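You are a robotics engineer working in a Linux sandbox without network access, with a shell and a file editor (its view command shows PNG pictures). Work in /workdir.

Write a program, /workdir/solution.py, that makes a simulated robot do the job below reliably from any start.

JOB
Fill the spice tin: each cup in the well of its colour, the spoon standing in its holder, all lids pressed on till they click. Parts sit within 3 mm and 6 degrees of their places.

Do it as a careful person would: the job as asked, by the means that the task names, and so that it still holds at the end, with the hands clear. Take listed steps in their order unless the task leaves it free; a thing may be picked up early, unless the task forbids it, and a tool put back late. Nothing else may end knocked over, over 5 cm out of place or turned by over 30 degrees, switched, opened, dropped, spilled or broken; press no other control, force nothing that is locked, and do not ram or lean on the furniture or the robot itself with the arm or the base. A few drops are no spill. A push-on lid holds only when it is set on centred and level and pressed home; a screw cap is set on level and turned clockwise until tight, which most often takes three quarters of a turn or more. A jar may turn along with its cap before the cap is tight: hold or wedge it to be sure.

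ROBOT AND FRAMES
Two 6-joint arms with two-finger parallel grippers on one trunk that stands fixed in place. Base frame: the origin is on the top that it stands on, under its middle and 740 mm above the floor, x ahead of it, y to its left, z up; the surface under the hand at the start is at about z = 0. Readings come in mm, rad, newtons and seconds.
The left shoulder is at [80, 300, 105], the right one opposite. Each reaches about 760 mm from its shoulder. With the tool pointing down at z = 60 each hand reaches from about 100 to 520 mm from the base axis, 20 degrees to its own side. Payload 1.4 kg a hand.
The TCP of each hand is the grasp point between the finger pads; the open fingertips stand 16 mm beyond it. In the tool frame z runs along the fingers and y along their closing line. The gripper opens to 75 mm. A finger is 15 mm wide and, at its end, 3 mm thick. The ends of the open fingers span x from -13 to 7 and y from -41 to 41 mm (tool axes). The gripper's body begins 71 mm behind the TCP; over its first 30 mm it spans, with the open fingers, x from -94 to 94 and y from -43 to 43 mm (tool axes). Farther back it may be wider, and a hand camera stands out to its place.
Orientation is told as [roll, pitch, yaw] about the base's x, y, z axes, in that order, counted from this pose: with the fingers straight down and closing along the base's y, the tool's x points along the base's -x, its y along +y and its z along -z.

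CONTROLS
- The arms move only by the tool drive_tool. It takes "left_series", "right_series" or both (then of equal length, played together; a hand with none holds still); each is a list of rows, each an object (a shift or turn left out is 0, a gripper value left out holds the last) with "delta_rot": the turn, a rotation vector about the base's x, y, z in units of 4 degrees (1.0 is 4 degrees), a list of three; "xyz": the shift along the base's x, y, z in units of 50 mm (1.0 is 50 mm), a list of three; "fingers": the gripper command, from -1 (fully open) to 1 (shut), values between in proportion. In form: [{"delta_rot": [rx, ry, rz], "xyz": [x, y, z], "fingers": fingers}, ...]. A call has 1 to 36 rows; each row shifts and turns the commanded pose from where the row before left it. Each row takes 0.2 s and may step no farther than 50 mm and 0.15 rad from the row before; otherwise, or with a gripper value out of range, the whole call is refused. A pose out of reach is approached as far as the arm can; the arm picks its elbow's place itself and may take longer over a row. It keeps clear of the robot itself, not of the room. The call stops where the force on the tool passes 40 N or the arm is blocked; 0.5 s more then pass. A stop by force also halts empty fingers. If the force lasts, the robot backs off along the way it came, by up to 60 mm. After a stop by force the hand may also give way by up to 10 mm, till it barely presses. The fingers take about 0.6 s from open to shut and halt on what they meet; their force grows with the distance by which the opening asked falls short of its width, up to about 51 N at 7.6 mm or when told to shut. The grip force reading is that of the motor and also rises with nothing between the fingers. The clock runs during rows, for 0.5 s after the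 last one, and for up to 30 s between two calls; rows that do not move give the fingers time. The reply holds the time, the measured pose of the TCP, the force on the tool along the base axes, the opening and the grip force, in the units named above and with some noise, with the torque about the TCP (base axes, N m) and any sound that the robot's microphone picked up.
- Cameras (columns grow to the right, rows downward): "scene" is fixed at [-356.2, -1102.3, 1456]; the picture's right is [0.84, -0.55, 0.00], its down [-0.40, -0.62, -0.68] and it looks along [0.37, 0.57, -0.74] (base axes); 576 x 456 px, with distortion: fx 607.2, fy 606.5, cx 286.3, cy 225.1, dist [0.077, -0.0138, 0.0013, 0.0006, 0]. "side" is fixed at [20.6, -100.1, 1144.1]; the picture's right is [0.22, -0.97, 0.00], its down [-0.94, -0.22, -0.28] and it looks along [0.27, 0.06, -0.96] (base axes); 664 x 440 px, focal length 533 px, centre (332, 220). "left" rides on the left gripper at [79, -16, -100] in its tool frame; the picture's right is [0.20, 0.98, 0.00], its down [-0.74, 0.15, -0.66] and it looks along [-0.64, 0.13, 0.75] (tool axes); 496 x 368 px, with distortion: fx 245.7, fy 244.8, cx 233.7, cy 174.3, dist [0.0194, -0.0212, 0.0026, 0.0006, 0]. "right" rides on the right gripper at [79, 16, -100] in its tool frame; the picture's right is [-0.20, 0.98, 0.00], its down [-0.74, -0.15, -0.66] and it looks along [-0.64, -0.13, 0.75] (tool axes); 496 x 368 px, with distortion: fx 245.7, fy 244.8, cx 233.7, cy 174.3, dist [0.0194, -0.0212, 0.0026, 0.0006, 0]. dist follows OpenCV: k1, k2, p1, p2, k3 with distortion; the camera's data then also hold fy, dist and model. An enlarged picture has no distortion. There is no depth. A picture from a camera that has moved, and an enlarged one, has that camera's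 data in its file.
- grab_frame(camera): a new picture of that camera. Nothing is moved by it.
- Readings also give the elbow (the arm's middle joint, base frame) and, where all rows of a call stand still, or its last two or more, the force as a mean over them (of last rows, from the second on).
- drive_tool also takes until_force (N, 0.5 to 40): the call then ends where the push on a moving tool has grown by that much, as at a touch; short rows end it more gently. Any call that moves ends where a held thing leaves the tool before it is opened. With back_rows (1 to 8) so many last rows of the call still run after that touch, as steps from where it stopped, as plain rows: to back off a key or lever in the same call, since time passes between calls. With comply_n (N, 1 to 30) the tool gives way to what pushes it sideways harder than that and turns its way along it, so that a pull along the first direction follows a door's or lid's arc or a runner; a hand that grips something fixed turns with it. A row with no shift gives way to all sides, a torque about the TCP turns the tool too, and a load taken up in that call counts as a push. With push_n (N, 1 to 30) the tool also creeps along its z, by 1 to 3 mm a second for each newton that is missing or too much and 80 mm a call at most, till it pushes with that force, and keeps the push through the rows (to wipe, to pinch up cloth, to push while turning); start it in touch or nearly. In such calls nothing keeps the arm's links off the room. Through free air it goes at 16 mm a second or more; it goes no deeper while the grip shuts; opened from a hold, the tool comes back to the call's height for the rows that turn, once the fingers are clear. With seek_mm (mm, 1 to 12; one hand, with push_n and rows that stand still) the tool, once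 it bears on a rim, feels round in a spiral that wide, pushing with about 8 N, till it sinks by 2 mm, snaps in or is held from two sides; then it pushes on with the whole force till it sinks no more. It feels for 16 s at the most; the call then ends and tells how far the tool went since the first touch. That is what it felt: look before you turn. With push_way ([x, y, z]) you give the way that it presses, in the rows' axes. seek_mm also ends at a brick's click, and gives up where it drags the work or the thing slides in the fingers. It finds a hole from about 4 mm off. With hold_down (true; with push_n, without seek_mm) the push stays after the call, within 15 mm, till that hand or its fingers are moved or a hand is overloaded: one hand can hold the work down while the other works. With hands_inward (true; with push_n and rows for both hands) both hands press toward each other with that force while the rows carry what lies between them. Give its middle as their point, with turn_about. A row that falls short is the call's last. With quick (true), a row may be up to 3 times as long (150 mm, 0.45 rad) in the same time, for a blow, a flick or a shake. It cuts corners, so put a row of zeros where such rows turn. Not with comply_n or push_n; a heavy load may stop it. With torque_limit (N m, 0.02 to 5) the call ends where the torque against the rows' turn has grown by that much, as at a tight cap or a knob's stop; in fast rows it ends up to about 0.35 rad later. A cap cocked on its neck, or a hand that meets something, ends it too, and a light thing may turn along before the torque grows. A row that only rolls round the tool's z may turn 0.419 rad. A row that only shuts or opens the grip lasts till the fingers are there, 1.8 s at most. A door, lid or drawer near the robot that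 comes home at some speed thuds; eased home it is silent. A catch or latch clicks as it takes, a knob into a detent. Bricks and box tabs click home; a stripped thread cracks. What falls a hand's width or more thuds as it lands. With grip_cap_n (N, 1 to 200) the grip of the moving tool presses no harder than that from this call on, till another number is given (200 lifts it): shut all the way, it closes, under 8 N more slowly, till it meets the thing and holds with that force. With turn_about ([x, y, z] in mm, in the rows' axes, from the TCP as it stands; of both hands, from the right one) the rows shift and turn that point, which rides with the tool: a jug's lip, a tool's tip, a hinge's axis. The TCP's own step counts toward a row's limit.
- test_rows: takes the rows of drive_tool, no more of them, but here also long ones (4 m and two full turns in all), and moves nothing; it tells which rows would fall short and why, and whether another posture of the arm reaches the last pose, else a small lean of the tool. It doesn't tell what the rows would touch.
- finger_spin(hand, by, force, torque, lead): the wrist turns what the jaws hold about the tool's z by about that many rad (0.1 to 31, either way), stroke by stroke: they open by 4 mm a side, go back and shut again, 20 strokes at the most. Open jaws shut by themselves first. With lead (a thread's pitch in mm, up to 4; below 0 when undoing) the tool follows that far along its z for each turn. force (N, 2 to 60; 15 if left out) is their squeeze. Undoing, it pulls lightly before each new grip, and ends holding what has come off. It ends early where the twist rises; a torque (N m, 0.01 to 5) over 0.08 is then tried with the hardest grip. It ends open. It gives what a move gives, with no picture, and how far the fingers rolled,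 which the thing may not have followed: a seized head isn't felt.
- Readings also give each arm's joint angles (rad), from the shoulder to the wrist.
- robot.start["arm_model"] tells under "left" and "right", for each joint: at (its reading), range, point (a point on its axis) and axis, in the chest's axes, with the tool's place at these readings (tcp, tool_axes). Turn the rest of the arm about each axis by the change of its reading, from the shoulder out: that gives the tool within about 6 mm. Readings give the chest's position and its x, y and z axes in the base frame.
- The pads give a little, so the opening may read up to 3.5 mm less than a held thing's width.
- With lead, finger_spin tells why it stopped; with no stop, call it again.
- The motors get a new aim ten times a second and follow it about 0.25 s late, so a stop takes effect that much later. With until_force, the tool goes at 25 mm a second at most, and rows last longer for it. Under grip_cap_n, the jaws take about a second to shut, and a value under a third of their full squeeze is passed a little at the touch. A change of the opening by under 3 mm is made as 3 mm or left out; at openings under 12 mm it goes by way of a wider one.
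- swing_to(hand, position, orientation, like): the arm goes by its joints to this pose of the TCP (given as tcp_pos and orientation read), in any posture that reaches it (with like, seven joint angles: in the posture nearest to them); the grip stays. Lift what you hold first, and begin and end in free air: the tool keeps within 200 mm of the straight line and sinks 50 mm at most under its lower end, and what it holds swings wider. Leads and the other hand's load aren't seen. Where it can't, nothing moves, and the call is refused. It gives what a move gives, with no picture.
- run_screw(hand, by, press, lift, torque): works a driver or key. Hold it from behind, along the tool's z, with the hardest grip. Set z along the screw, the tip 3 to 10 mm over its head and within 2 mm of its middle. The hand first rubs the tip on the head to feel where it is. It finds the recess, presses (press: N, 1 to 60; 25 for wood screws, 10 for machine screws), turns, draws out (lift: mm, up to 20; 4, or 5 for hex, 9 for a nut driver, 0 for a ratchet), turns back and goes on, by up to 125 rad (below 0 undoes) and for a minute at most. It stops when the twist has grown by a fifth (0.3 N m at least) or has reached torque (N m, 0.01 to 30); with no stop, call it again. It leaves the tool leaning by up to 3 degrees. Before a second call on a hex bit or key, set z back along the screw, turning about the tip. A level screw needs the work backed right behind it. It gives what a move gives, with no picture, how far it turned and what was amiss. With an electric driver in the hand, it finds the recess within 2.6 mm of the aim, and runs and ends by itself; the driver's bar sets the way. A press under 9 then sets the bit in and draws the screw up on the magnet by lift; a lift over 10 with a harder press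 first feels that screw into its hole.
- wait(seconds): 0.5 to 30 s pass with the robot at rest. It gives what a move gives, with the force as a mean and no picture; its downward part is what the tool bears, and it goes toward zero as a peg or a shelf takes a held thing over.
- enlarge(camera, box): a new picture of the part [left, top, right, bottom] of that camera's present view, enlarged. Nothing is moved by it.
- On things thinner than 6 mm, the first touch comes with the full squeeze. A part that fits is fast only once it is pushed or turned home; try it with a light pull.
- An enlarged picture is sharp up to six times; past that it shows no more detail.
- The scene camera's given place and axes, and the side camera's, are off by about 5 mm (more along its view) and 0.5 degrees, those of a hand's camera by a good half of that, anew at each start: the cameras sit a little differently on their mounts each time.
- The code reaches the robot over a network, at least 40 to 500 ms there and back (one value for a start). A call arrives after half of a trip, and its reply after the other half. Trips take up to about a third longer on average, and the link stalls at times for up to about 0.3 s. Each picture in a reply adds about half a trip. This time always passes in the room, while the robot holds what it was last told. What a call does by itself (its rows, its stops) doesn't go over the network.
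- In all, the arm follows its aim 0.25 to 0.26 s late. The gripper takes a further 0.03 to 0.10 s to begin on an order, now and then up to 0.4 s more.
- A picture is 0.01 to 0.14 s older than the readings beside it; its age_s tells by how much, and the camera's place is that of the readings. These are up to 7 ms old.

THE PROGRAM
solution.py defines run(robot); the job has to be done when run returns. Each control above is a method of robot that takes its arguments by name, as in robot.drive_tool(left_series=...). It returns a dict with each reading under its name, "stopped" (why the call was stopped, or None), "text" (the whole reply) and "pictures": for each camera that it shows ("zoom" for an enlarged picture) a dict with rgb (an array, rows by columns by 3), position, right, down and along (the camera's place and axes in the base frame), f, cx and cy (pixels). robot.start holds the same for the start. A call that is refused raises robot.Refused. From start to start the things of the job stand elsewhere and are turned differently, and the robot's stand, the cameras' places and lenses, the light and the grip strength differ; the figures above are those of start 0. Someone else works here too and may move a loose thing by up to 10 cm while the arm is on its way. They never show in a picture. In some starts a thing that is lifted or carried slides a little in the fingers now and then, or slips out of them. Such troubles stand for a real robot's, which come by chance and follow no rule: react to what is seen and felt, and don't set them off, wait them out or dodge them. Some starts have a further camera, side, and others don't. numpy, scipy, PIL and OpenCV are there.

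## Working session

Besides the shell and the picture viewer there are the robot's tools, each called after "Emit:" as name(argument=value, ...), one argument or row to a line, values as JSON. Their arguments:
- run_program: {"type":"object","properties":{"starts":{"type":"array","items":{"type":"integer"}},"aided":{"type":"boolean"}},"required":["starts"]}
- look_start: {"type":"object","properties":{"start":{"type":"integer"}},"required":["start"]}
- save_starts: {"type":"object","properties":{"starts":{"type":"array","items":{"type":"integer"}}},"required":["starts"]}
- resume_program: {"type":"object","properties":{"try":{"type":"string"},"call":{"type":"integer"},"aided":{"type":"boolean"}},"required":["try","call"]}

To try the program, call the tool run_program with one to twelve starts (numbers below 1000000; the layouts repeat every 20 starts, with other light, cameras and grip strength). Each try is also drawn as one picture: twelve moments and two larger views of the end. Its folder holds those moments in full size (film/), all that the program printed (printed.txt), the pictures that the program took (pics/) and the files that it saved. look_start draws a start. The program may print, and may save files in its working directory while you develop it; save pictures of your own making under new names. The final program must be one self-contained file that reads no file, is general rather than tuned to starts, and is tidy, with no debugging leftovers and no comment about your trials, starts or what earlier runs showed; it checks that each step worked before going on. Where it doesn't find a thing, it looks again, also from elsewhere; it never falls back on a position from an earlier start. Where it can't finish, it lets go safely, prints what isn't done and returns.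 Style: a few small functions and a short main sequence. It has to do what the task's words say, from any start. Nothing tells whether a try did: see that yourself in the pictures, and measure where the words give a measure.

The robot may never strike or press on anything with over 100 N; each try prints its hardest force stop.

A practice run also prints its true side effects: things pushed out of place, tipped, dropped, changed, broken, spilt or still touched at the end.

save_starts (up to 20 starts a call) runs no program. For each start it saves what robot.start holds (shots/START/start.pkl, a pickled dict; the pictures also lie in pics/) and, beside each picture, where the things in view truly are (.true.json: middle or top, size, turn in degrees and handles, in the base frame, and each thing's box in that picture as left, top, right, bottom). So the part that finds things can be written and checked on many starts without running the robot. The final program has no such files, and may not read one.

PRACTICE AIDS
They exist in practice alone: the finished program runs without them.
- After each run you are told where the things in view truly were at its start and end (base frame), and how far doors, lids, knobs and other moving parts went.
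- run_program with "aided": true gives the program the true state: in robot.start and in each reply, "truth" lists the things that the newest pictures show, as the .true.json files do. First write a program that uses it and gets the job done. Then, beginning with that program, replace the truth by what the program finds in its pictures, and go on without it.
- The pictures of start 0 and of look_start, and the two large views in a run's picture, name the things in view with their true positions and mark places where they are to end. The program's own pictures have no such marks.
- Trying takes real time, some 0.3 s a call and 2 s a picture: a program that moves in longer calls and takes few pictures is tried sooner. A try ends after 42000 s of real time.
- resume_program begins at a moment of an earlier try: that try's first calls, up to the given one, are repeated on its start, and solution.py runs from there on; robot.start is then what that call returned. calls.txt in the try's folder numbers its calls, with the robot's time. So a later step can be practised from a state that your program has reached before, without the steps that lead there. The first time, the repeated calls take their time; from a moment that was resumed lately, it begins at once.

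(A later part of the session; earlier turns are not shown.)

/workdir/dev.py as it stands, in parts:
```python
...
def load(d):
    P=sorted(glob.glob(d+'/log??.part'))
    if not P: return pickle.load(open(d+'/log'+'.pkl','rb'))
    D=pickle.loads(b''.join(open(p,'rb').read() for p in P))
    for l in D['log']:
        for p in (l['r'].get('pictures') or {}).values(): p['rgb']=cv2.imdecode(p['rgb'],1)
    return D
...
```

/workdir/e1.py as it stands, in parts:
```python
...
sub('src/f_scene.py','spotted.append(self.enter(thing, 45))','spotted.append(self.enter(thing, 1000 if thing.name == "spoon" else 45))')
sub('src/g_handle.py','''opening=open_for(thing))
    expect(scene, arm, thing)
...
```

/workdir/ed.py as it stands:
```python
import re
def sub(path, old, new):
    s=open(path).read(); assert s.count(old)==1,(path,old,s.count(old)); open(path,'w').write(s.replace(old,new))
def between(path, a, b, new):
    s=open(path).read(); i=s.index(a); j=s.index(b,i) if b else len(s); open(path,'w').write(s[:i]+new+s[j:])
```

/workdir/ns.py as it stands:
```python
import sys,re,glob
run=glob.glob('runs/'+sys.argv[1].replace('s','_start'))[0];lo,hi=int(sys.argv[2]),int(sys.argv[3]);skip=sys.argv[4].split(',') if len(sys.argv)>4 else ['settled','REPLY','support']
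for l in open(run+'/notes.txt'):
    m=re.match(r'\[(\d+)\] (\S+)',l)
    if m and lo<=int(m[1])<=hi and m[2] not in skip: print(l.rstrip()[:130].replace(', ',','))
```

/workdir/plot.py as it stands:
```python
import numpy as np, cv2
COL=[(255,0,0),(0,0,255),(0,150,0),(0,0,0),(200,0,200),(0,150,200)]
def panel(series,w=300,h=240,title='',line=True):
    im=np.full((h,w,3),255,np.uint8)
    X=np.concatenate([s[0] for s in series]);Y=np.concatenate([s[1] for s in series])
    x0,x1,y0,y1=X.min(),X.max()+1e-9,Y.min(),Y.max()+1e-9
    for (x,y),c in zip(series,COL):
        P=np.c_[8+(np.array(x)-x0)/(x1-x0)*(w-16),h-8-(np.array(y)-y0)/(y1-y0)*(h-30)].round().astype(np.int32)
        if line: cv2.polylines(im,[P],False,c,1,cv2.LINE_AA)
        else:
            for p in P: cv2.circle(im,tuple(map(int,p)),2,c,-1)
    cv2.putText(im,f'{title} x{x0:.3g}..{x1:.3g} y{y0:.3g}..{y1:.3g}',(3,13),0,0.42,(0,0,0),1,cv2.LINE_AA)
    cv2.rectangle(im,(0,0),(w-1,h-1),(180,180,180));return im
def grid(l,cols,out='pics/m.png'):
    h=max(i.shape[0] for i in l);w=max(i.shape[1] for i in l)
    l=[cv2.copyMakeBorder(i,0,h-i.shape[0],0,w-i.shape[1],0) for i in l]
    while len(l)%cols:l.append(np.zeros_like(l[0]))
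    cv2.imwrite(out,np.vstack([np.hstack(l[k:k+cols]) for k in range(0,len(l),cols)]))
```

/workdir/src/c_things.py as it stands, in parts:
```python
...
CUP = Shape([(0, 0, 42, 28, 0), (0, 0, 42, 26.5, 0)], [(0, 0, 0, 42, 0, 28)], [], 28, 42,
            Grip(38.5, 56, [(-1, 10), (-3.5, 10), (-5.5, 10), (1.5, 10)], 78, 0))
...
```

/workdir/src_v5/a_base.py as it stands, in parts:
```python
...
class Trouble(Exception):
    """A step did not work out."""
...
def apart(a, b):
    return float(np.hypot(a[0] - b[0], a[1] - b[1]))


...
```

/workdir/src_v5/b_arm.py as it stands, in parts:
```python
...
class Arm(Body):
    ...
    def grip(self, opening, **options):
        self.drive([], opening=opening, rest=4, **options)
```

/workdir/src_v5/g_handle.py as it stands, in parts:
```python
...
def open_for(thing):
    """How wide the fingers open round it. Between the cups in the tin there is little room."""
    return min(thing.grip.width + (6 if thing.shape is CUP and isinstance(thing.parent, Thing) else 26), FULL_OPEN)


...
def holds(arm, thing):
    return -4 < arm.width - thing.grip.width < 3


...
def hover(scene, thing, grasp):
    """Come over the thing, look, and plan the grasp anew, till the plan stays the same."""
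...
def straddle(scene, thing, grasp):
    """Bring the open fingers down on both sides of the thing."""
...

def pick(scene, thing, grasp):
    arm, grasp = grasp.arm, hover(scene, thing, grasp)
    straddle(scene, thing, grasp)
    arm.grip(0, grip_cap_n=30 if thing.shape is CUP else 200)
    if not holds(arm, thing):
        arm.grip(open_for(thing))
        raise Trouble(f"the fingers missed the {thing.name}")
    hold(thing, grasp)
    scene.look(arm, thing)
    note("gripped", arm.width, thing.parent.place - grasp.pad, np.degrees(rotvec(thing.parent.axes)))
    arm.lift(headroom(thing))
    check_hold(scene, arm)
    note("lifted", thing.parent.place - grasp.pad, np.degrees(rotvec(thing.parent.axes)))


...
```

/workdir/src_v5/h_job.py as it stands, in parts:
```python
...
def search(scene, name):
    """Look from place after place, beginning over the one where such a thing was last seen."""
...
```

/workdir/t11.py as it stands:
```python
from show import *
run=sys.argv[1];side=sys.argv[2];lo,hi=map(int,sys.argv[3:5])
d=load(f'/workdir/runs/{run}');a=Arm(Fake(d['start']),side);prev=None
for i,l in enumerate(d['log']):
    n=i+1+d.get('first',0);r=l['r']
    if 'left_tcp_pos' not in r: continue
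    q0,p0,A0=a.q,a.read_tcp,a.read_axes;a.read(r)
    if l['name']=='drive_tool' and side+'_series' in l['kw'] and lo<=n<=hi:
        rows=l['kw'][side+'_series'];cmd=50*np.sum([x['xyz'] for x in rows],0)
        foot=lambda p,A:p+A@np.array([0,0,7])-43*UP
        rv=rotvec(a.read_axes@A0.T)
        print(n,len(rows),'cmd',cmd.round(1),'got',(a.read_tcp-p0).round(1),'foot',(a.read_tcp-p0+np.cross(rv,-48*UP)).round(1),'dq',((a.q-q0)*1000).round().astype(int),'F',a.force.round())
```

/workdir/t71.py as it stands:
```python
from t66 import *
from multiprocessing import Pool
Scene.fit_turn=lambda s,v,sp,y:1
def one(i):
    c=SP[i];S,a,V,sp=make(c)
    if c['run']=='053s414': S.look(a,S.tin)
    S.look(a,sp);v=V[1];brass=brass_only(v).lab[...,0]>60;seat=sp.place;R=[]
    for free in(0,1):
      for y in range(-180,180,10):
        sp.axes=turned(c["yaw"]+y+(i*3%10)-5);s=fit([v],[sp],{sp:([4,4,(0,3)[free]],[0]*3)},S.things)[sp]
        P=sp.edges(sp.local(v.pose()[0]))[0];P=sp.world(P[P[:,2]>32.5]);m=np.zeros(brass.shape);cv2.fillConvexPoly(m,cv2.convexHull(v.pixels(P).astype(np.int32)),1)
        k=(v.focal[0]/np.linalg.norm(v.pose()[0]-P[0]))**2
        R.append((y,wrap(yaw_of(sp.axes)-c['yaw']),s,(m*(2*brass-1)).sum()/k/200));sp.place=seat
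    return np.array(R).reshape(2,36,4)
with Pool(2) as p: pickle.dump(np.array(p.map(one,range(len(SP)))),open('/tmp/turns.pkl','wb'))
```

Emit:
run_program(
  starts=[422,430,431,432,433,434,435,436,437,438],
  aided=true,
)

```text
start 422: the program ran to its end; ended at 1753 s after 1042 calls; force stops 0; side effects: none; picture: runs/055_start422/film.png
truly, at the start (base frame, mm): round spice tin middle [393.0, -106.0, 25.0], turned -80.0 degrees; mustard cup middle [252.0, 90.0, 25.0], turned -88.0 degrees; masoor cup middle [248.0, 182.0, 25.0], turned -88.0 degrees; turmeric cup middle [245.0, 274.0, 25.0], turned -88.0 degrees; fennel cup middle [241.0, 366.0, 25.0], turned -88.0 degrees; cumin cup middle [356.0, 94.0, 25.0], turned -88.0 degrees; chilli cup middle [352.0, 186.0, 25.0], turned -88.0 degrees; urad cup middle [349.0, 278.0, 25.0], turned -88.0 degrees; clear cup lid middle [345.0, 369.0, 16.0], turned -88.0 degrees; clear cup lid middle [460.0, 98.0, 16.0], turned -88.0 degrees; clear cup lid middle [456.0, 189.0, 16.0], turned -88.0 degrees; clear cup lid middle [453.0, 281.0, 16.0], turned -88.0 degrees; clear cup lid middle [247.0, -294.0, 16.0], turned -92.0 degrees; clear cup lid middle [351.0, -297.0, 16.0], turned -92.0 degrees; clear cup lid middle [455.0, -300.0, 16.0], turned -92.0 degrees; big window lid middle [344.0, -472.0, 30.0], turned -92.0 degrees
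truly, at the end (base frame, mm): round spice tin middle [394.0, -106.0, 25.0], turned -80.0 degrees; little brass spoon middle [474.0, -91.0, 38.0], turned -79.0 degrees; mustard cup middle [440.0, -67.0, 25.0], turned -86.0 degrees; masoor cup middle [337.0, -85.0, 25.0], turned 144.0 degrees; turmeric cup middle [393.0, -106.0, 25.0], turned 166.0 degrees; fennel cup middle [383.0, -46.0, 25.0], turned -147.0 degrees; cumin cup middle [347.0, -145.0, 25.0], turned -169.0 degrees; chilli cup middle [404.0, -166.0, 25.0], turned -124.0 degrees; urad cup middle [450.0, -127.0, 25.0], turned 139.0 degrees; clear cup lid middle [337.0, -85.0, 53.0], turned 156.0 degrees; clear cup lid middle [404.0, -166.0, 53.0], turned -175.0 degrees; clear cup lid middle [347.0, -145.0, 53.0], turned 177.0 degrees; clear cup lid middle [383.0, -46.0, 53.0], turned 177.0 degrees; clear cup lid middle [393.0, -106.0, 53.0], turned -56.0 degrees; clear cup lid middle [450.0, -127.0, 53.0], turned -73.0 degrees; clear cup lid middle [440.0, -67.0, 53.0], turned -63.0 degrees
[278] TROUBLE the mustard cup: stopped in row 8 (right hand): the held thing left the tool; the commanded pose is now the measured one
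[283] TROUBLE the mustard cup: the mustard is not to be seen
[697] TROUBLE the lid of the mustard cup: the lid did not click
[1042] END []

start 430: the program ran to its end; ended at 1229 s after 668 calls; force stops 0; side effects: none; picture: runs/055_start430/film.png
truly, at the start (base frame, mm): round spice tin middle [312.0, -303.0, 25.0], turned -87.0 degrees; little brass spoon middle [418.0, 153.0, 30.0], turned -90.0 degrees; mustard cup middle [210.0, -123.0, 25.0], turned -90.0 degrees; masoor cup middle [210.0, -31.0, 25.0], turned -90.0 degrees; turmeric cup middle [210.0, 61.0, 25.0], turned -90.0 degrees; fennel cup middle [210.0, 153.0, 25.0], turned -90.0 degrees; cumin cup middle [314.0, -123.0, 25.0], turned -90.0 degrees; chilli cup middle [314.0, -31.0, 25.0], turned -90.0 degrees; urad cup middle [314.0, 61.0, 25.0], turned -90.0 degrees; clear cup lid middle [314.0, 153.0, 16.0], turned -90.0 degrees; clear cup lid middle [418.0, -123.0, 16.0], turned -90.0 degrees; clear cup lid middle [418.0, -31.0, 16.0], turned -90.0 degrees; clear cup lid middle [418.0, 61.0, 16.0], turned -90.0 degrees; clear cup lid middle [210.0, -475.0, 16.0], turned -90.0 degrees; clear cup lid middle [314.0, -475.0, 16.0], turned -90.0 degrees; clear cup lid middle [418.0, -475.0, 16.0], turned -90.0 degrees
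truly, at the end (base frame, mm): round spice tin middle [315.0, -303.0, 25.0], turned -87.0 degrees; little brass spoon middle [397.0, -299.0, 38.0], turned -85.0 degrees; mustard cup middle [366.0, -269.0, 25.0], turned -90.0 degrees; masoor cup middle [260.0, -275.0, 25.0], turned -176.0 degrees; turmeric cup middle [315.0, -303.0, 25.0], turned -163.0 degrees; fennel cup middle [312.0, -242.0, 25.0], turned 125.0 degrees; cumin cup middle [265.0, -336.0, 25.0], turned -109.0 degrees; chilli cup middle [319.0, -364.0, 25.0], turned 124.0 degrees; urad cup middle [369.0, -331.0, 25.0], turned -170.0 degrees; clear cup lid middle [260.0, -275.0, 53.0], turned 158.0 degrees; clear cup lid middle [369.0, -331.0, 53.0], turned -122.0 degrees; clear cup lid middle [319.0, -364.0, 53.0], turned -145.0 degrees; clear cup lid middle [265.0, -336.0, 53.0], turned -174.0 degrees; clear cup lid middle [312.0, -242.0, 53.0], turned -28.0 degrees; clear cup lid middle [315.0, -303.0, 53.0], turned -53.0 degrees; clear cup lid middle [366.0, -269.0, 53.0], turned -58.0 degrees
[362] TROUBLE squaring the spoon again: the spoon does not face the middle of the tin
[668] END []

start 431: the program ran to its end; ended at 1408 s after 847 calls; force stops 0; side effects: none; picture: runs/055_start431/film.png
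truly, at the start (base frame, mm): round spice tin middle [400.0, -115.0, 25.0], turned -98.0 degrees; little brass spoon middle [451.0, 371.0, 30.0], turned -88.0 degrees; mustard cup middle [252.0, 89.0, 25.0], turned -88.0 degrees; masoor cup middle [249.0, 181.0, 25.0], turned -88.0 degrees; turmeric cup middle [246.0, 273.0, 25.0], turned -88.0 degrees; fennel cup middle [243.0, 365.0, 25.0], turned -88.0 degrees; cumin cup middle [355.0, 92.0, 25.0], turned -88.0 degrees; chilli cup middle [353.0, 184.0, 25.0], turned -88.0 degrees; urad cup middle [350.0, 276.0, 25.0], turned -88.0 degrees; clear cup lid middle [347.0, 368.0, 16.0], turned -88.0 degrees; clear cup lid middle [459.0, 95.0, 16.0], turned -88.0 degrees; clear cup lid middle [457.0, 187.0, 16.0], turned -88.0 degrees; clear cup lid middle [454.0, 279.0, 16.0], turned -88.0 degrees; clear cup lid middle [239.0, -297.0, 16.0], turned -90.0 degrees; clear cup lid middle [343.0, -297.0, 16.0], turned -90.0 degrees; clear cup lid middle [447.0, -297.0, 16.0], turned -90.0 degrees
truly, at the end (base frame, mm): round spice tin middle [400.0, -115.0, 25.0], turned -98.0 degrees; little brass spoon middle [480.0, -127.0, 38.0], turned -99.0 degrees; mustard cup middle [458.0, -93.0, 25.0], turned -113.0 degrees; masoor cup middle [353.0, -77.0, 25.0], turned 126.0 degrees; turmeric cup middle [399.0, -115.0, 25.0], turned 162.0 degrees; fennel cup middle [410.0, -55.0, 25.0], turned -159.0 degrees; cumin cup middle [343.0, -138.0, 25.0], turned -136.0 degrees; chilli cup middle [392.0, -175.0, 25.0], turned -144.0 degrees; urad cup middle [448.0, -154.0, 25.0], turned 125.0 degrees; clear cup lid middle [410.0, -55.0, 53.0], turned 156.0 degrees; clear cup lid middle [458.0, -93.0, 53.0], turned -171.0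 degrees; clear cup lid middle [392.0, -175.0, 53.0], turned 170.0 degrees; clear cup lid middle [343.0, -138.0, 53.0], turned 166.0 degrees; clear cup lid middle [353.0, -77.0, 53.0], turned -40.0 degrees; clear cup lid middle [399.0, -115.0, 53.0], turned -66.0 degrees; clear cup lid middle [448.0, -154.0, 53.0], turned -69.0 degrees
[847] END []

start 432: the program ran to its end; ended at 1475 s after 931 calls; force stops 0; side effects: none; picture: runs/055_start432/film.png
truly, at the start (base frame, mm): round spice tin middle [375.0, -151.0, 25.0], turned -96.0 degrees; little brass spoon middle [455.0, 309.0, 30.0], turned -95.0 degrees; mustard cup middle [225.0, 51.0, 25.0], turned -95.0 degrees; masoor cup middle [233.0, 142.0, 25.0], turned -95.0 degrees; turmeric cup middle [240.0, 234.0, 25.0], turned -95.0 degrees; fennel cup middle [247.0, 326.0, 25.0], turned -95.0 degrees; cumin cup middle [329.0, 42.0, 25.0], turned -95.0 degrees; chilli cup middle [336.0, 134.0, 25.0], turned -95.0 degrees; urad cup middle [344.0, 226.0, 25.0], turned -95.0 degrees; clear cup lid middle [351.0, 318.0, 16.0], turned -95.0 degrees; clear cup lid middle [440.0, 126.0, 16.0], turned -95.0 degrees; clear cup lid middle [447.0, 218.0, 16.0], turned -95.0 degrees; clear cup lid middle [249.0, -339.0, 16.0], turned -90.0 degrees; clear cup lid middle [353.0, -338.0, 16.0], turned -90.0 degrees; clear cup lid middle [457.0, -337.0, 16.0], turned -90.0 degrees; big window lid middle [352.0, -513.0, 30.0], turned -90.0 degrees
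truly, at the end (base frame, mm): round spice tin middle [377.0, -151.0, 25.0], turned -96.0 degrees; little brass spoon middle [459.0, -161.0, 38.0], turned -96.0 degrees; mustard cup middle [433.0, -127.0, 25.0], turned -118.0 degrees; masoor cup middle [328.0, -114.0, 25.0], turned 159.0 degrees; turmeric cup middle [376.0, -151.0, 25.0], turned 169.0 degrees; fennel cup middle [384.0, -89.0, 25.0], turned -148.0 degrees; cumin cup middle [321.0, -175.0, 25.0], turned -139.0 degrees; chilli cup middle [372.0, -212.0, 25.0], turned -137.0 degrees; urad cup middle [426.0, -188.0, 25.0], turned 106.0 degrees; clear cup lid middle [384.0, -89.0, 53.0], turned 154.0 degrees; clear cup lid middle [433.0, -127.0, 53.0], turned -167.0 degrees; clear cup lid middle [372.0, -212.0, 53.0], turned 168.0 degrees; clear cup lid middle [321.0, -175.0, 53.0], turned 164.0 degrees; clear cup lid middle [328.0, -114.0, 53.0], turned -38.0 degrees; clear cup lid middle [376.0, -151.0, 53.0], turned -56.0 degrees; clear cup lid middle [426.0, -188.0, 53.0], turned -66.0 degrees
[470] TROUBLE squaring the spoon again: the spoon does not face the middle of the tin
[493] TROUBLE squaring the spoon again: the spoon does not face the middle of the tin
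[931] END []

start 433: the program ran to its end; ended at 1451 s after 819 calls; force stops 0; side effects: none; picture: runs/055_start433/film.png
truly, at the start (base frame, mm): round spice tin middle [359.0, -201.0, 25.0], turned -79.0 degrees; little brass spoon middle [456.0, 272.0, 30.0], turned -90.0 degrees; mustard cup middle [245.0, -3.0, 25.0], turned -90.0 degrees; masoor cup middle [246.0, 89.0, 25.0], turned -90.0 degrees; turmeric cup middle [247.0, 181.0, 25.0], turned -90.0 degrees; fennel cup middle [248.0, 273.0, 25.0], turned -90.0 degrees; cumin cup middle [349.0, -4.0, 25.0], turned -90.0 degrees; chilli cup middle [350.0, 88.0, 25.0], turned -90.0 degrees; urad cup middle [351.0, 180.0, 25.0], turned -90.0 degrees; clear cup lid middle [352.0, 272.0, 16.0], turned -90.0 degrees; clear cup lid middle [453.0, -4.0, 16.0], turned -90.0 degrees; clear cup lid middle [454.0, 88.0, 16.0], turned -90.0 degrees; clear cup lid middle [455.0, 180.0, 16.0], turned -90.0 degrees; clear cup lid middle [241.0, -400.0, 16.0], turned -87.0 degrees; clear cup lid middle [345.0, -395.0, 16.0], turned -87.0 degrees; clear cup lid middle [449.0, -389.0, 16.0], turned -87.0 degrees
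truly, at the end (base frame, mm): round spice tin middle [360.0, -201.0, 25.0], turned -79.0 degrees; little brass spoon middle [440.0, -186.0, 38.0], turned -80.0 degrees; mustard cup middle [406.0, -161.0, 25.0], turned -89.0 degrees; masoor cup middle [303.0, -180.0, 25.0], turned -177.0 degrees; turmeric cup middle [359.0, -202.0, 25.0], turned -87.0 degrees; fennel cup middle [348.0, -142.0, 25.0], turned 102.0 degrees; cumin cup middle [313.0, -242.0, 25.0], turned -116.0 degrees; chilli cup middle [372.0, -261.0, 25.0], turned -60.0 degrees; urad cup middle [417.0, -222.0, 25.0], turned -65.0 degrees; clear cup lid middle [348.0, -142.0, 53.0], turned -172.0 degrees; clear cup lid middle [406.0, -161.0, 53.0], turned -110.0 degrees; clear cup lid middle [372.0, -261.0, 53.0], turned -172.0 degrees; clear cup lid middle [313.0, -242.0, 53.0], turned -179.0 degrees; clear cup lid middle [303.0, -180.0, 53.0], turned -29.0 degrees; clear cup lid middle [359.0, -202.0, 53.0], turned -50.0 degrees; clear cup lid middle [417.0, -222.0, 53.0], turned -62.0 degrees
[141] TROUBLE the turmeric cup: stopped in row 10 (left hand): the held thing left the tool; the commanded pose is now the measured one
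[201] TROUBLE the urad cup: the urad is not to be seen
[381] TROUBLE the fennel cup: stopped in row 6 (left hand): the held thing left the tool; the commanded pose is now the measured one
[819] END []

start 434: the program ran to its end; ended at 1598 s after 915 calls; force stops 0; side effects: none; picture: runs/055_start434/film.png
truly, at the start (base frame, mm): round spice tin middle [385.0, -101.0, 25.0], turned -89.0 degrees; little brass spoon middle [456.0, 367.0, 30.0], turned -92.0 degrees; mustard cup middle [240.0, 97.0, 25.0], turned -92.0 degrees; masoor cup middle [242.0, 189.0, 25.0], turned -92.0 degrees; turmeric cup middle [245.0, 281.0, 25.0], turned -92.0 degrees; fennel cup middle [248.0, 373.0, 25.0], turned -92.0 degrees; cumin cup middle [344.0, 94.0, 25.0], turned -92.0 degrees; chilli cup middle [346.0, 186.0, 25.0], turned -92.0 degrees; urad cup middle [349.0, 278.0, 25.0], turned -92.0 degrees; clear cup lid middle [352.0, 370.0, 16.0], turned -92.0 degrees; clear cup lid middle [448.0, 91.0, 16.0], turned -92.0 degrees; clear cup lid middle [450.0, 183.0, 16.0], turned -92.0 degrees; clear cup lid middle [453.0, 275.0, 16.0], turned -92.0 degrees; clear cup lid middle [246.0, -290.0, 16.0], turned -88.0 degrees; clear cup lid middle [350.0, -285.0, 16.0], turned -88.0 degrees; clear cup lid middle [454.0, -281.0, 16.0], turned -88.0 degrees
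truly, at the end (base frame, mm): round spice tin middle [385.0, -101.0, 25.0], turned -89.0 degrees; little brass spoon middle [467.0, -99.0, 38.0], turned -89.0 degrees; mustard cup middle [438.0, -69.0, 25.0], turned -105.0 degrees; masoor cup middle [332.0, -71.0, 25.0], turned 141.0 degrees; turmeric cup middle [384.0, -101.0, 25.0], turned -146.0 degrees; fennel cup middle [383.0, -40.0, 25.0], turned -133.0 degrees; cumin cup middle [332.0, -132.0, 25.0], turned -127.0 degrees; chilli cup middle [386.0, -161.0, 25.0], turned -135.0 degrees; urad cup middle [438.0, -130.0, 25.0], turned 138.0 degrees; clear cup lid middle [383.0, -40.0, 53.0], turned 160.0 degrees; clear cup lid middle [438.0, -69.0, 53.0], turned -167.0 degrees; clear cup lid middle [386.0, -161.0, 53.0], turned 174.0 degrees; clear cup lid middle [332.0, -132.0, 53.0], turned 171.0 degrees; clear cup lid middle [332.0, -71.0, 53.0], turned -44.0 degrees; clear cup lid middle [384.0, -101.0, 53.0], turned -59.0 degrees; clear cup lid middle [438.0, -130.0, 53.0], turned -67.0 degrees
[132] TROUBLE the turmeric cup: the turmeric is not where it was
[915] END []

start 435: the program ran to its end; ended at 1443 s after 986 calls; force stops 1, the hardest at 40 N; side effects: none; picture: runs/055_start435/film.png
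truly, at the start (base frame, mm): round spice tin middle [383.0, -100.0, 25.0], turned -87.0 degrees; little brass spoon middle [442.0, 367.0, 30.0], turned -86.0 degrees; mustard cup middle [253.0, 77.0, 25.0], turned -86.0 degrees; masoor cup middle [247.0, 169.0, 25.0], turned -86.0 degrees; turmeric cup middle [240.0, 260.0, 25.0], turned -86.0 degrees; fennel cup middle [234.0, 352.0, 25.0], turned -86.0 degrees; cumin cup middle [357.0, 84.0, 25.0], turned -86.0 degrees; chilli cup middle [350.0, 176.0, 25.0], turned -86.0 degrees; urad cup middle [344.0, 268.0, 25.0], turned -86.0 degrees; clear cup lid middle [338.0, 359.0, 16.0], turned -86.0 degrees; clear cup lid middle [460.0, 91.0, 16.0], turned -86.0 degrees; clear cup lid middle [454.0, 183.0, 16.0], turned -86.0 degrees; clear cup lid middle [448.0, 275.0, 16.0], turned -86.0 degrees; clear cup lid middle [254.0, -275.0, 16.0], turned -91.0 degrees; clear cup lid middle [358.0, -276.0, 16.0], turned -91.0 degrees; clear cup lid middle [462.0, -278.0, 16.0], turned -91.0 degrees
truly, at the end (base frame, mm): round spice tin middle [384.0, -100.0, 25.0], turned -87.0 degrees; little brass spoon middle [466.0, -95.0, 38.0], turned -87.0 degrees; mustard cup middle [436.0, -66.0, 25.0], turned -99.0 degrees; masoor cup middle [330.0, -72.0, 25.0], turned -150.0 degrees; turmeric cup middle [385.0, -100.0, 25.0], turned -179.0 degrees; fennel cup middle [381.0, -39.0, 25.0], turned -142.0 degrees; cumin cup middle [332.0, -132.0, 25.0], turned -175.0 degrees; chilli cup middle [386.0, -161.0, 25.0], turned -125.0 degrees; urad cup middle [439.0, -127.0, 25.0], turned 142.0 degrees; clear cup lid middle [330.0, -72.0, 53.0], turned 168.0 degrees; clear cup lid middle [386.0, -161.0, 53.0], turned -173.0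 degrees; clear cup lid middle [332.0, -132.0, 53.0], turned -170.0 degrees; clear cup lid middle [381.0, -39.0, 53.0], turned -179.0 degrees; clear cup lid middle [385.0, -100.0, 53.0], turned -61.0 degrees; clear cup lid middle [439.0, -127.0, 53.0], turned -73.0 degrees; clear cup lid middle [436.0, -66.0, 53.0], turned -63.0 degrees
[135] TROUBLE the turmeric cup: stopped in row 7 (left hand): the held thing left the tool; the commanded pose is now the measured one
[467] TROUBLE the fennel cup: stopped in row 6 (right hand): the held thing left the tool; the commanded pose is now the measured one
[567] TROUBLE the masoor cup: the masoor does not sit right
[921] TROUBLE the lid of the masoor cup: stopped in row 1 (right hand): the force on the tool passed its limit at 40 N (the readings are from after th
[986] END []

start 436: the program ran to its end; ended at 1456 s after 898 calls; force stops 0; side effects: none; picture: runs/055_start436/film.png
truly, at the start (base frame, mm): round spice tin middle [402.0, -98.0, 25.0], turned -90.0 degrees; little brass spoon middle [442.0, 372.0, 30.0], turned -88.0 degrees; mustard cup middle [245.0, 88.0, 25.0], turned -88.0 degrees; masoor cup middle [242.0, 180.0, 25.0], turned -88.0 degrees; turmeric cup middle [238.0, 272.0, 25.0], turned -88.0 degrees; fennel cup middle [234.0, 364.0, 25.0], turned -88.0 degrees; cumin cup middle [349.0, 92.0, 25.0], turned -88.0 degrees; chilli cup middle [346.0, 184.0, 25.0], turned -88.0 degrees; urad cup middle [342.0, 276.0, 25.0], turned -88.0 degrees; clear cup lid middle [338.0, 368.0, 16.0], turned -88.0 degrees; clear cup lid middle [453.0, 96.0, 16.0], turned -88.0 degrees; clear cup lid middle [449.0, 188.0, 16.0], turned -88.0 degrees; clear cup lid middle [446.0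, 280.0, 16.0], turned -88.0 degrees; clear cup lid middle [239.0, -269.0, 16.0], turned -91.0 degrees; clear cup lid middle [343.0, -271.0, 16.0], turned -91.0 degrees; clear cup lid middle [447.0, -273.0, 16.0], turned -91.0 degrees
truly, at the end (base frame, mm): round spice tin middle [402.0, -98.0, 25.0], turned -90.0 degrees; little brass spoon middle [485.0, -100.0, 38.0], turned -90.0 degrees; mustard cup middle [455.0, -68.0, 25.0], turned -110.0 degrees; masoor cup middle [349.0, -67.0, 25.0], turned 136.0 degrees; turmeric cup middle [402.0, -98.0, 25.0], turned 166.0 degrees; fennel cup middle [402.0, -37.0, 25.0], turned -153.0 degrees; cumin cup middle [348.0, -129.0, 25.0], turned -129.0 degrees; chilli cup middle [401.0, -159.0, 25.0], turned -132.0 degrees; urad cup middle [456.0, -128.0, 25.0], turned 132.0 degrees; clear cup lid middle [349.0, -67.0, 53.0], turned 161.0 degrees; clear cup lid middle [401.0, -159.0, 53.0], turned -172.0 degrees; clear cup lid middle [402.0, -37.0, 53.0], turned 176.0 degrees; clear cup lid middle [402.0, -98.0, 53.0], turned -66.0 degrees; clear cup lid middle [456.0, -128.0, 53.0], turned -74.0 degrees; clear cup lid middle [455.0, -68.0, 53.0], turned -71.0 degrees; big window lid middle [402.0, -98.0, 68.0], turned -35.0 degrees
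[290] TROUBLE the chilli cup: stopped in row 9 (left hand): the held thing left the tool; the commanded pose is now the measured one
[898] END []

start 437: the program ran to its end; ended at 1426 s after 899 calls; force stops 0; side effects: none; picture: runs/055_start437/film.png
truly, at the start (base frame, mm): round spice tin middle [407.0, -197.0, 25.0], turned -90.0 degrees; little brass spoon middle [468.0, 253.0, 30.0], turned -90.0 degrees; mustard cup middle [260.0, -23.0, 25.0], turned -90.0 degrees; masoor cup middle [260.0, 69.0, 25.0], turned -90.0 degrees; turmeric cup middle [260.0, 161.0, 25.0], turned -90.0 degrees; fennel cup middle [260.0, 253.0, 25.0], turned -90.0 degrees; cumin cup middle [364.0, -23.0, 25.0], turned -90.0 degrees; chilli cup middle [364.0, 69.0, 25.0], turned -90.0 degrees; urad cup middle [364.0, 161.0, 25.0], turned -90.0 degrees; clear cup lid middle [364.0, 253.0, 16.0], turned -90.0 degrees; clear cup lid middle [468.0, -23.0, 16.0], turned -90.0 degrees; clear cup lid middle [468.0, 69.0, 16.0], turned -90.0 degrees; clear cup lid middle [468.0, 161.0, 16.0], turned -90.0 degrees; clear cup lid middle [239.0, -387.0, 16.0], turned -87.0 degrees; clear cup lid middle [343.0, -383.0, 16.0], turned -87.0 degrees; clear cup lid middle [447.0, -378.0, 16.0], turned -87.0 degrees
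truly, at the end (base frame, mm): round spice tin middle [407.0, -198.0, 25.0], turned -90.0 degrees; little brass spoon middle [489.0, -198.0, 38.0], turned -91.0 degrees; mustard cup middle [462.0, -167.0, 25.0], turned -97.0 degrees; masoor cup middle [354.0, -167.0, 25.0], turned 179.0 degrees; turmeric cup middle [407.0, -198.0, 25.0], turned -142.0 degrees; fennel cup middle [408.0, -137.0, 25.0], turned -88.0 degrees; cumin cup middle [354.0, -229.0, 25.0], turned -128.0 degrees; chilli cup middle [407.0, -259.0, 25.0], turned -72.0 degrees; urad cup middle [460.0, -229.0, 25.0], turned -172.0 degrees; clear cup lid middle [408.0, -137.0, 53.0], turned -167.0 degrees; clear cup lid middle [462.0, -167.0, 53.0], turned -107.0 degrees; clear cup lid middle [407.0, -259.0, 53.0], turned -162.0 degrees; clear cup lid middle [354.0, -229.0, 53.0], turned -168.0 degrees; clear cup lid middle [354.0, -167.0, 53.0], turned -37.0 degrees; clear cup lid middle [407.0, -198.0, 53.0], turned -56.0 degrees; clear cup lid middle [460.0, -229.0, 53.0], turned -64.0 degrees
[572] TROUBLE the lid of the mustard cup: the lid is not to be seen
[899] END []

start 438: the program ran to its end; ended at 1370 s after 910 calls; force stops 0; side effects: none; picture: runs/055_start438/film.png
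truly, at the start (base frame, mm): round spice tin middle [382.0, -113.0, 25.0], turned -92.0 degrees; little brass spoon middle [443.0, 346.0, 30.0], turned -90.0 degrees; mustard cup middle [236.0, 69.0, 25.0], turned -90.0 degrees; masoor cup middle [235.0, 161.0, 25.0], turned -90.0 degrees; turmeric cup middle [235.0, 253.0, 25.0], turned -90.0 degrees; fennel cup middle [235.0, 345.0, 25.0], turned -90.0 degrees; cumin cup middle [340.0, 70.0, 25.0], turned -90.0 degrees; chilli cup middle [339.0, 162.0, 25.0], turned -90.0 degrees; urad cup middle [339.0, 254.0, 25.0], turned -90.0 degrees; clear cup lid middle [339.0, 346.0, 16.0], turned -90.0 degrees; clear cup lid middle [444.0, 70.0, 16.0], turned -90.0 degrees; clear cup lid middle [443.0, 162.0, 16.0], turned -90.0 degrees; clear cup lid middle [443.0, 254.0, 16.0], turned -90.0 degrees; clear cup lid middle [234.0, -294.0, 16.0], turned -89.0 degrees; clear cup lid middle [338.0, -291.0, 16.0], turned -89.0 degrees; clear cup lid middle [442.0, -289.0, 16.0], turned -89.0 degrees
truly, at the end (base frame, mm): round spice tin middle [383.0, -113.0, 25.0], turned -92.0 degrees; little brass spoon middle [464.0, -116.0, 38.0], turned -92.0 degrees; mustard cup middle [437.0, -84.0, 25.0], turned -106.0 degrees; masoor cup middle [331.0, -80.0, 25.0], turned 138.0 degrees; turmeric cup middle [382.0, -113.0, 25.0], turned 175.0 degrees; fennel cup middle [384.0, -51.0, 25.0], turned -139.0 degrees; cumin cup middle [329.0, -141.0, 25.0], turned -130.0 degrees; chilli cup middle [382.0, -174.0, 25.0], turned -131.0 degrees; urad cup middle [435.0, -145.0, 25.0], turned 136.0 degrees; clear cup lid middle [331.0, -80.0, 53.0], turned 163.0 degrees; clear cup lid middle [382.0, -174.0, 53.0], turned -174.0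 degrees; clear cup lid middle [329.0, -141.0, 53.0], turned -176.0 degrees; clear cup lid middle [384.0, -51.0, 53.0], turned 177.0 degrees; clear cup lid middle [382.0, -113.0, 53.0], turned -49.0 degrees; clear cup lid middle [435.0, -145.0, 53.0], turned -68.0 degrees; clear cup lid middle [437.0, -84.0, 53.0], turned -61.0 degrees
[605] TROUBLE the lid of the chilli cup: the lid is not to be seen
[910] END []
```

```bash
cd /workdir; for s in 422 430 431 432 433 434 435 436 437 438; do echo -n "$s: "; grep -E '\] (twist|squared|pinched) ' runs/055_start$s/notes.txt | python -c "
import sys,re
for l in sys.stdin:
    w=l.split();t=re.search(r'yaw (-?\d+)',l);t=t and t[1]
    print({'twist':lambda:'e%s/t%s'%(w[5],t),'pinched':lambda:'w%s'%w[2],'squared':lambda:'SQ%s/t%s |'%(w[4][:-1],t)}[w[1]](),end=' ')
print()"; done; python ns.py 055s435 555 575; python ns.py 055s435 905 935 settled; python ns.py 055s422 680 725
```

```text
422: e67.6/t62 e67.4/t62 w14.5 SQ-0.6/t-4 | e-10.1/t-9 e-9.7/t-9 w4.6 SQ-0.5/t1 | 
430: e-92.3/t-94 e-92.6/t-94 w4.7 SQ0.4/t2 | e11.2/t13 e-7.2/t13 w4.7 SQ-10.7/t0 | e-0.8/t0 e-0.7/t0 w4.7 SQ-0.7/t2 | 
431: e63.8/t64 e64.0/t64 w14.5 SQ0.0/t1 | e-11.9/t-17 e-14.0/t-17 w4.6 SQ-0.0/t-1 | 
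432: e64.9/t63 e64.9/t63 w14.9 SQ-0.3/t0 | e-8.4/t-7 e-7.5/t-7 w4.6 SQ30.6/t0 | e1.6/t0 e0.5/t0 w4.6 SQ10.2/t0 | e20.2/t0 e1.0/t0 w4.6 SQ-0.3/t0 | 
433: e27.7/t27 e27.1/t27 w4.8 SQ-0.2/t0 | e-11.9/t-15 e-13.5/t-15 w4.8 SQ-0.7/t-1 | 
434: e64.3/t64 e64.2/t64 w14.6 SQ-0.1/t1 | e-9.6/t-9 e-9.6/t-9 w4.6 SQ-1.4/t0 | 
435: e66.8/t61 e66.7/t61 w14.6 SQ-0.1/t-1 | e-17.5/t-16 e-16.1/t-16 w4.8 SQ-0.2/t0 | 
436: e59.1/t58 e59.2/t58 w14.7 SQ-0.4/t0 | e-3.7/t-7 e-5.9/t-7 w4.6 SQ8.9/t0 | 
437: e71.5/t70 e71.9/t70 w14.7 SQ-0.1/t0 | e-1.2/t-5 e-3.0/t-5 w4.5 SQ0.5/t-1 | 
438: e65.4/t66 e65.7/t66 w14.6 SQ-0.3/t-1 | e-12.2/t-14 e-13.6/t-14 w4.7 SQ0.0/t0 | 
[556] mouth [2.0,-1.0,12.9] [0.1,0.1] TRUE [-50.5,30.7] z17 t0
[560] mouth [1.0,-0.4,12.3] [0.1,0.3] TRUE [-51.4,31.7] z16 t0
[563] sunk [1.1,-1.0,3.5] [-0.4,0.1] [2.9,-1.5,7.2] TRUE [-52.5,30.8] z7 t0
[567] seated masoor [4.3,-6.2,8.1] 9.2 TRUE [-51.5,30.7] z4 t0
[567] TROUBLE the masoor cup: the masoor does not sit right
[570] seated masoor [1.2,-1.4,0.1] 0.5 TRUE [-51.5,30.7] z4 t0
[570] DONE the masoor cup
[574] twist 25 92.3 3.1 -17.5 TRUE yaw -16 tilt 5 at [83.0,-1.3] z12 tin [383.0,-100.0] -87
[905] fetch lid [178.8,-37.3,0.0] 10
[909] hover lid [13.9,-19.2,-0.0] 10 [-0.0,-0.0,2.7]
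[912] hover lid [0.7,-0.6,-0.0] 10 [-0.0,-0.0,3.0]
[915] over lid [-2.0,-1.9,16.9] 3.0
[919] over lid [1.2,-1.1,18.4] 3.2
[920] down [0.7,-0.9,-0.3]
[921] REPLY stopped in row 1 (right hand): the force on the tool passed its limit at 40 N (the readings are from after the stop); 
[921] TROUBLE the lid of the masoor cup: stopped in row 1 (right hand): the force on the tool passed its limit at 40 N (the readin
[922] fetch lid [191.5,-55.8,0.0] 10
[925] hover lid [-6.7,-12.7,-0.0] 10 [-0.0,-0.0,2.7]
[928] over lid [-2.9,0.9,16.5] 2.6
[932] over lid [-0.5,1.1,17.0] 2.9
[933] down [-1.6,1.1,0.1]
[685] mouth [0.5,-0.1,12.9] [-0.0,0.1] TRUE [53.2,31.2] z53 t3
[688] sunk [-2.0,-1.4,2.9] [0.4,-0.1] [3.6,1.7,4.0] TRUE [50.1,30.8] z43 t4
[691] press 10 [2.9,2.6,10.5] [434.5,-68.0,68.6]
[692] press 16 [1.9,1.7,15.6] [434.5,-67.4,67.6]
[693] press 22 [0.8,0.7,21.4] [434.1,-67.9,66.6]
[694] press 28 [0.6,0.0,26.6] [432.9,-68.4,64.3]
[695] press 33 [0.5,0.8,28.3] [432.3,-68.3,60.0]
[697] TROUBLE the lid of the mustard cup: the lid did not click
[700] fetch lid [437.9,-70.3,45.1] 10
[703] hover lid [-1.4,0.2,-0.3] 10 [-0.0,0.0,0.6]
[706] over lid [0.8,-1.3,16.2] -0.6
[707] down [-0.5,-1.4,-0.6]
[710] gripped 11.5 [-1.2,-0.1,-0.2] [-0.9,-0.8,0.2]
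[712] lifted [-0.4,-0.0,0.5] [-1.0,-0.3,0.2]
[715] top [0.1,1.3,38.7] [0.2,0.4]
[720] mouth [0.5,-0.3,11.7] [-0.1,-0.1] TRUE [53.1,30.2] z52 t2
[723] sunk [-0.2,-0.4,1.4] [-0.6,-0.9] [3.3,2.6,3.3] TRUE [53.1,30.2] z42 t1
```

```bash
cd /workdir && python t11.py 055_start435 right 912 923 2>&1 | tail -12 | cut -c1-220; python - <<'E'
from dev import *
d=load('runs/055_start435');L=d['log']
print(L[920]['kw'],L[920]['r']['text'][:600]);print(L[919]['r']['right_contact_force'],L[920]['r']['right_contact_force'],L[920]['r']['right_grip_width'])
for n in(908,911,914,918,924,927):
    l=L[n-1];print(n,l['name'],[(t['centre'],t.get('tilt')) for t in l['r'].get('truth',[]) if 'lid' in t['name'] and apart(t['centre'],(190,-50))<60])
E
python t61.py | sed 's/_start/s/g'; cp /tmp/col_055* col/
```

```text
913 14 cmd [ -3.6   1.2 -71.1] got [  0.2  -0.1 -64.4] foot [ -0.2  -0.5 -64.4] dq [  -3   60  196 -245   -3    2] F [-0. -0.  2.]
916 7 cmd [ 1.6  2.8 69.5] got [ 1.2  1.3 54.2] foot [ 1.1  1.3 54.2] dq [  -2  -40 -177  217   -2   -2] F [ 1. -1. -2.]
917 14 cmd [ -2.9  -0.5 -69. ] got [ -0.7   1.4 -52.9] foot [ -0.4   1.7 -52.9] dq [   5   42  169 -217    3    9] F [ 0. -0.  1.]
920 4 cmd [ -0.3  -0.5 -18.3] got [ -0.4  -0.4 -18.7] foot [ -0.4  -0.4 -18.7] dq [  0  24  52 -76   0   0] F [ 1. -0.  2.]
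921 4 cmd [0 0 0] got [1.2 3.1 1. ] foot [1.4 3.7 1. ] dq [  0  -3  -2 -10  -2   4] F [ 1. -0. -0.]
922 10 cmd [ 0.8  1.4 83. ] got [-1.4 -2.6 71.9] foot [-1.7 -3.1 71.9] dq [   0  -68 -219  301   -1   -2] F [-0.  0. -2.]
923 4 cmd [-3.7 -2.7  5.4] got [-2.2 -4.   6.8] foot [-2.4 -4.3  6.8] dq [  2 -11 -15  36  -1 -16] F [-0. -1. -2.]
{'right_series': [{'xyz': [0, 0, 0], 'fingers': 1.0}, {'xyz': [0, 0, 0], 'fingers': 1.0}, {'xyz': [0, 0, 0], 'fingers': 1.0}, {'xyz': [0, 0, 0], 'fingers': 1.0}], 'grip_cap_n': 200} time_s: 1345.6
left_tcp_pos: [300.1, 407.1, 142.5]
left_orientation: [-0.033, -0.161, 0.009]
left_contact_force: [0.0, -0.9, 0.6]
left_mean force: [-1.7, -1.89, -1.73]
left_moment: [-0.02, 0.0, 0.01]
left_grip_width: 37.7
left_gripper_force: 0.0
left_joint angles: [-0.414, -0.003, 0.0, 1.745, 1.265, 1.478, -0.4]
left_elbow: [77.2, 308.0, 369.1]
right_tcp_pos: [193.5, -53.2, 24.5]
right_orientation: [0.026, -0.148, 1.101]
right_contact_force: [0.7, -0.4, -0.1]
right_mean force: [0.49, -0.07, 4.81]
right_moment: [-0.05, 0.01, -0.01]
right_grip_width: 12.0
right_gripper_force: 52.8
right_joint an
[0.9, -0.2, 1.5] [0.7, -0.4, -0.1] 12.0
908 grab_frame [([184.0, -43.0, 12.0], 0)]
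911 grab_frame [([184.0, -43.0, 12.0], 0)]
914 grab_frame [([184.0, -43.0, 12.0], 0)]
918 grab_frame [([184.0, -43.0, 12.0], 0)]
924 grab_frame [([177.0, -55.0, 12.0], 0)]
927 grab_frame [([177.0, -55.0, 12.0], 0)]
055s422 8 129; 055s430 13 91; 055s431 9 107; 055s432 19 138; 055s433 9 190; 055s434 9 124; 055s435 8 166; 055s436 8 122; 055s437 9 135; 055s438 8 127; 
```

```bash
cd /workdir && python - <<'E'
from ed import sub
sub('src/g_handle.py','''def pick(scene, thing, grasp):
    arm, grasp = grasp.arm, hover(scene, thing, grasp)
    straddle(scene, thing, grasp)
    arm.grip(0, grip_cap_n=30 if thing.shape is CUP else 200)
    if not holds(arm, thing):
        arm.grip(open_for(thing))
        raise Trouble(f"the fingers missed the {thing.name}")
''','''def shut_on(arm, thing):
    """Shut the fingers on the thing; if anything is amiss, open them again."""
    try:
        arm.grip(0, grip_cap_n=30 if thing.shape is CUP else 200)
        if not holds(arm, thing):
            raise Trouble(f"the fingers missed the {thing.name}")
    except Trouble:
        arm.grip(open_for(thing))
        raise


def pick(scene, thing, grasp):
    arm, grasp = grasp.arm, hover(scene, thing, grasp)
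    straddle(scene, thing, grasp)
    shut_on(arm, thing)
''')
E
sed -i 's/for free in(0,1):/for free in(1,):/; s/reshape(2,36,4)/reshape(1,36,4)/' t71.py && time python t71.py && cat > t72.py <<'E'
import pickle,numpy as np
A=pickle.load(open('/tmp/turns.pkl','rb'));np.set_printoptions(precision=1,suppress=True);print(len(A))
for w in(0,.5,1,2):
   for head,cap in ((1/2000,99),(1/400,20),(1/250,20)):
    line=''
    for d in(0,-10,10,-20,20,40,-40,-70):
        ix=(np.arange(-9,10)+18+d//10)%36;X=A[:,0][:,ix];s=X[...,2]+w*X[...,3]-head*np.minimum(np.abs(np.arange(-90,91,10)),cap)
        E=np.abs(X[np.arange(len(X)),s.argmax(1),1]);line+=' | %d: %d %d'%(d,(E>9).sum(),(E>20).sum())
    print(w,head,line)
E
python t72.py
```

```text
160
0 0.0005  | 0: 9 1 | -10: 11 1 | 10: 13 1 | -20: 11 2 | 20: 13 1 | 40: 14 2 | -40: 11 2 | -70: 11 1
0 0.0025  | 0: 6 1 | -10: 39 1 | 10: 36 1 | -20: 47 6 | 20: 54 1 | 40: 11 3 | -40: 10 2 | -70: 9 1
0 0.004  | 0: 5 1 | -10: 49 1 | 10: 37 1 | -20: 76 14 | 20: 67 7 | 40: 11 5 | -40: 12 4 | -70: 9 1
0.5 0.0005  | 0: 5 0 | -10: 6 0 | 10: 6 0 | -20: 6 0 | 20: 6 0 | 40: 7 1 | -40: 6 0 | -70: 6 0
0.5 0.0025  | 0: 4 0 | -10: 9 0 | 10: 8 0 | -20: 12 1 | 20: 10 1 | 40: 8 2 | -40: 6 0 | -70: 6 0
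0.5 0.004  | 0: 4 0 | -10: 20 0 | 10: 15 0 | -20: 28 4 | 20: 17 1 | 40: 8 2 | -40: 6 0 | -70: 6 0
1 0.0005  | 0: 5 0 | -10: 6 0 | 10: 6 0 | -20: 6 0 | 20: 6 0 | 40: 6 0 | -40: 6 0 | -70: 6 0
1 0.0025  | 0: 4 0 | -10: 7 0 | 10: 6 0 | -20: 9 0 | 20: 6 0 | 40: 6 0 | -40: 6 0 | -70: 6 0
1 0.004  | 0: 4 0 | -10: 10 0 | 10: 8 0 | -20: 13 1 | 20: 9 0 | 40: 6 0 | -40: 6 0 | -70: 6 0
2 0.0005  | 0: 6 0 | -10: 7 0 | 10: 7 0 | -20: 7 0 | 20: 7 0 | 40: 7 0 | -40: 7 0 | -70: 8 1
2 0.0025  | 0: 5 0 | -10: 7 0 | 10: 6 0 | -20: 7 0 | 20: 7 0 | 40: 6 0 | -40: 6 0 | -70: 7 1
2 0.004  | 0: 5 0 | -10: 9 0 | 10: 6 0 | -20: 10 0 | 20: 7 0 | 40: 6 0 | -40: 6 0 | -70: 7 1
real	1m48.593s
user	3m19.827s
sys	0m1.762s
```

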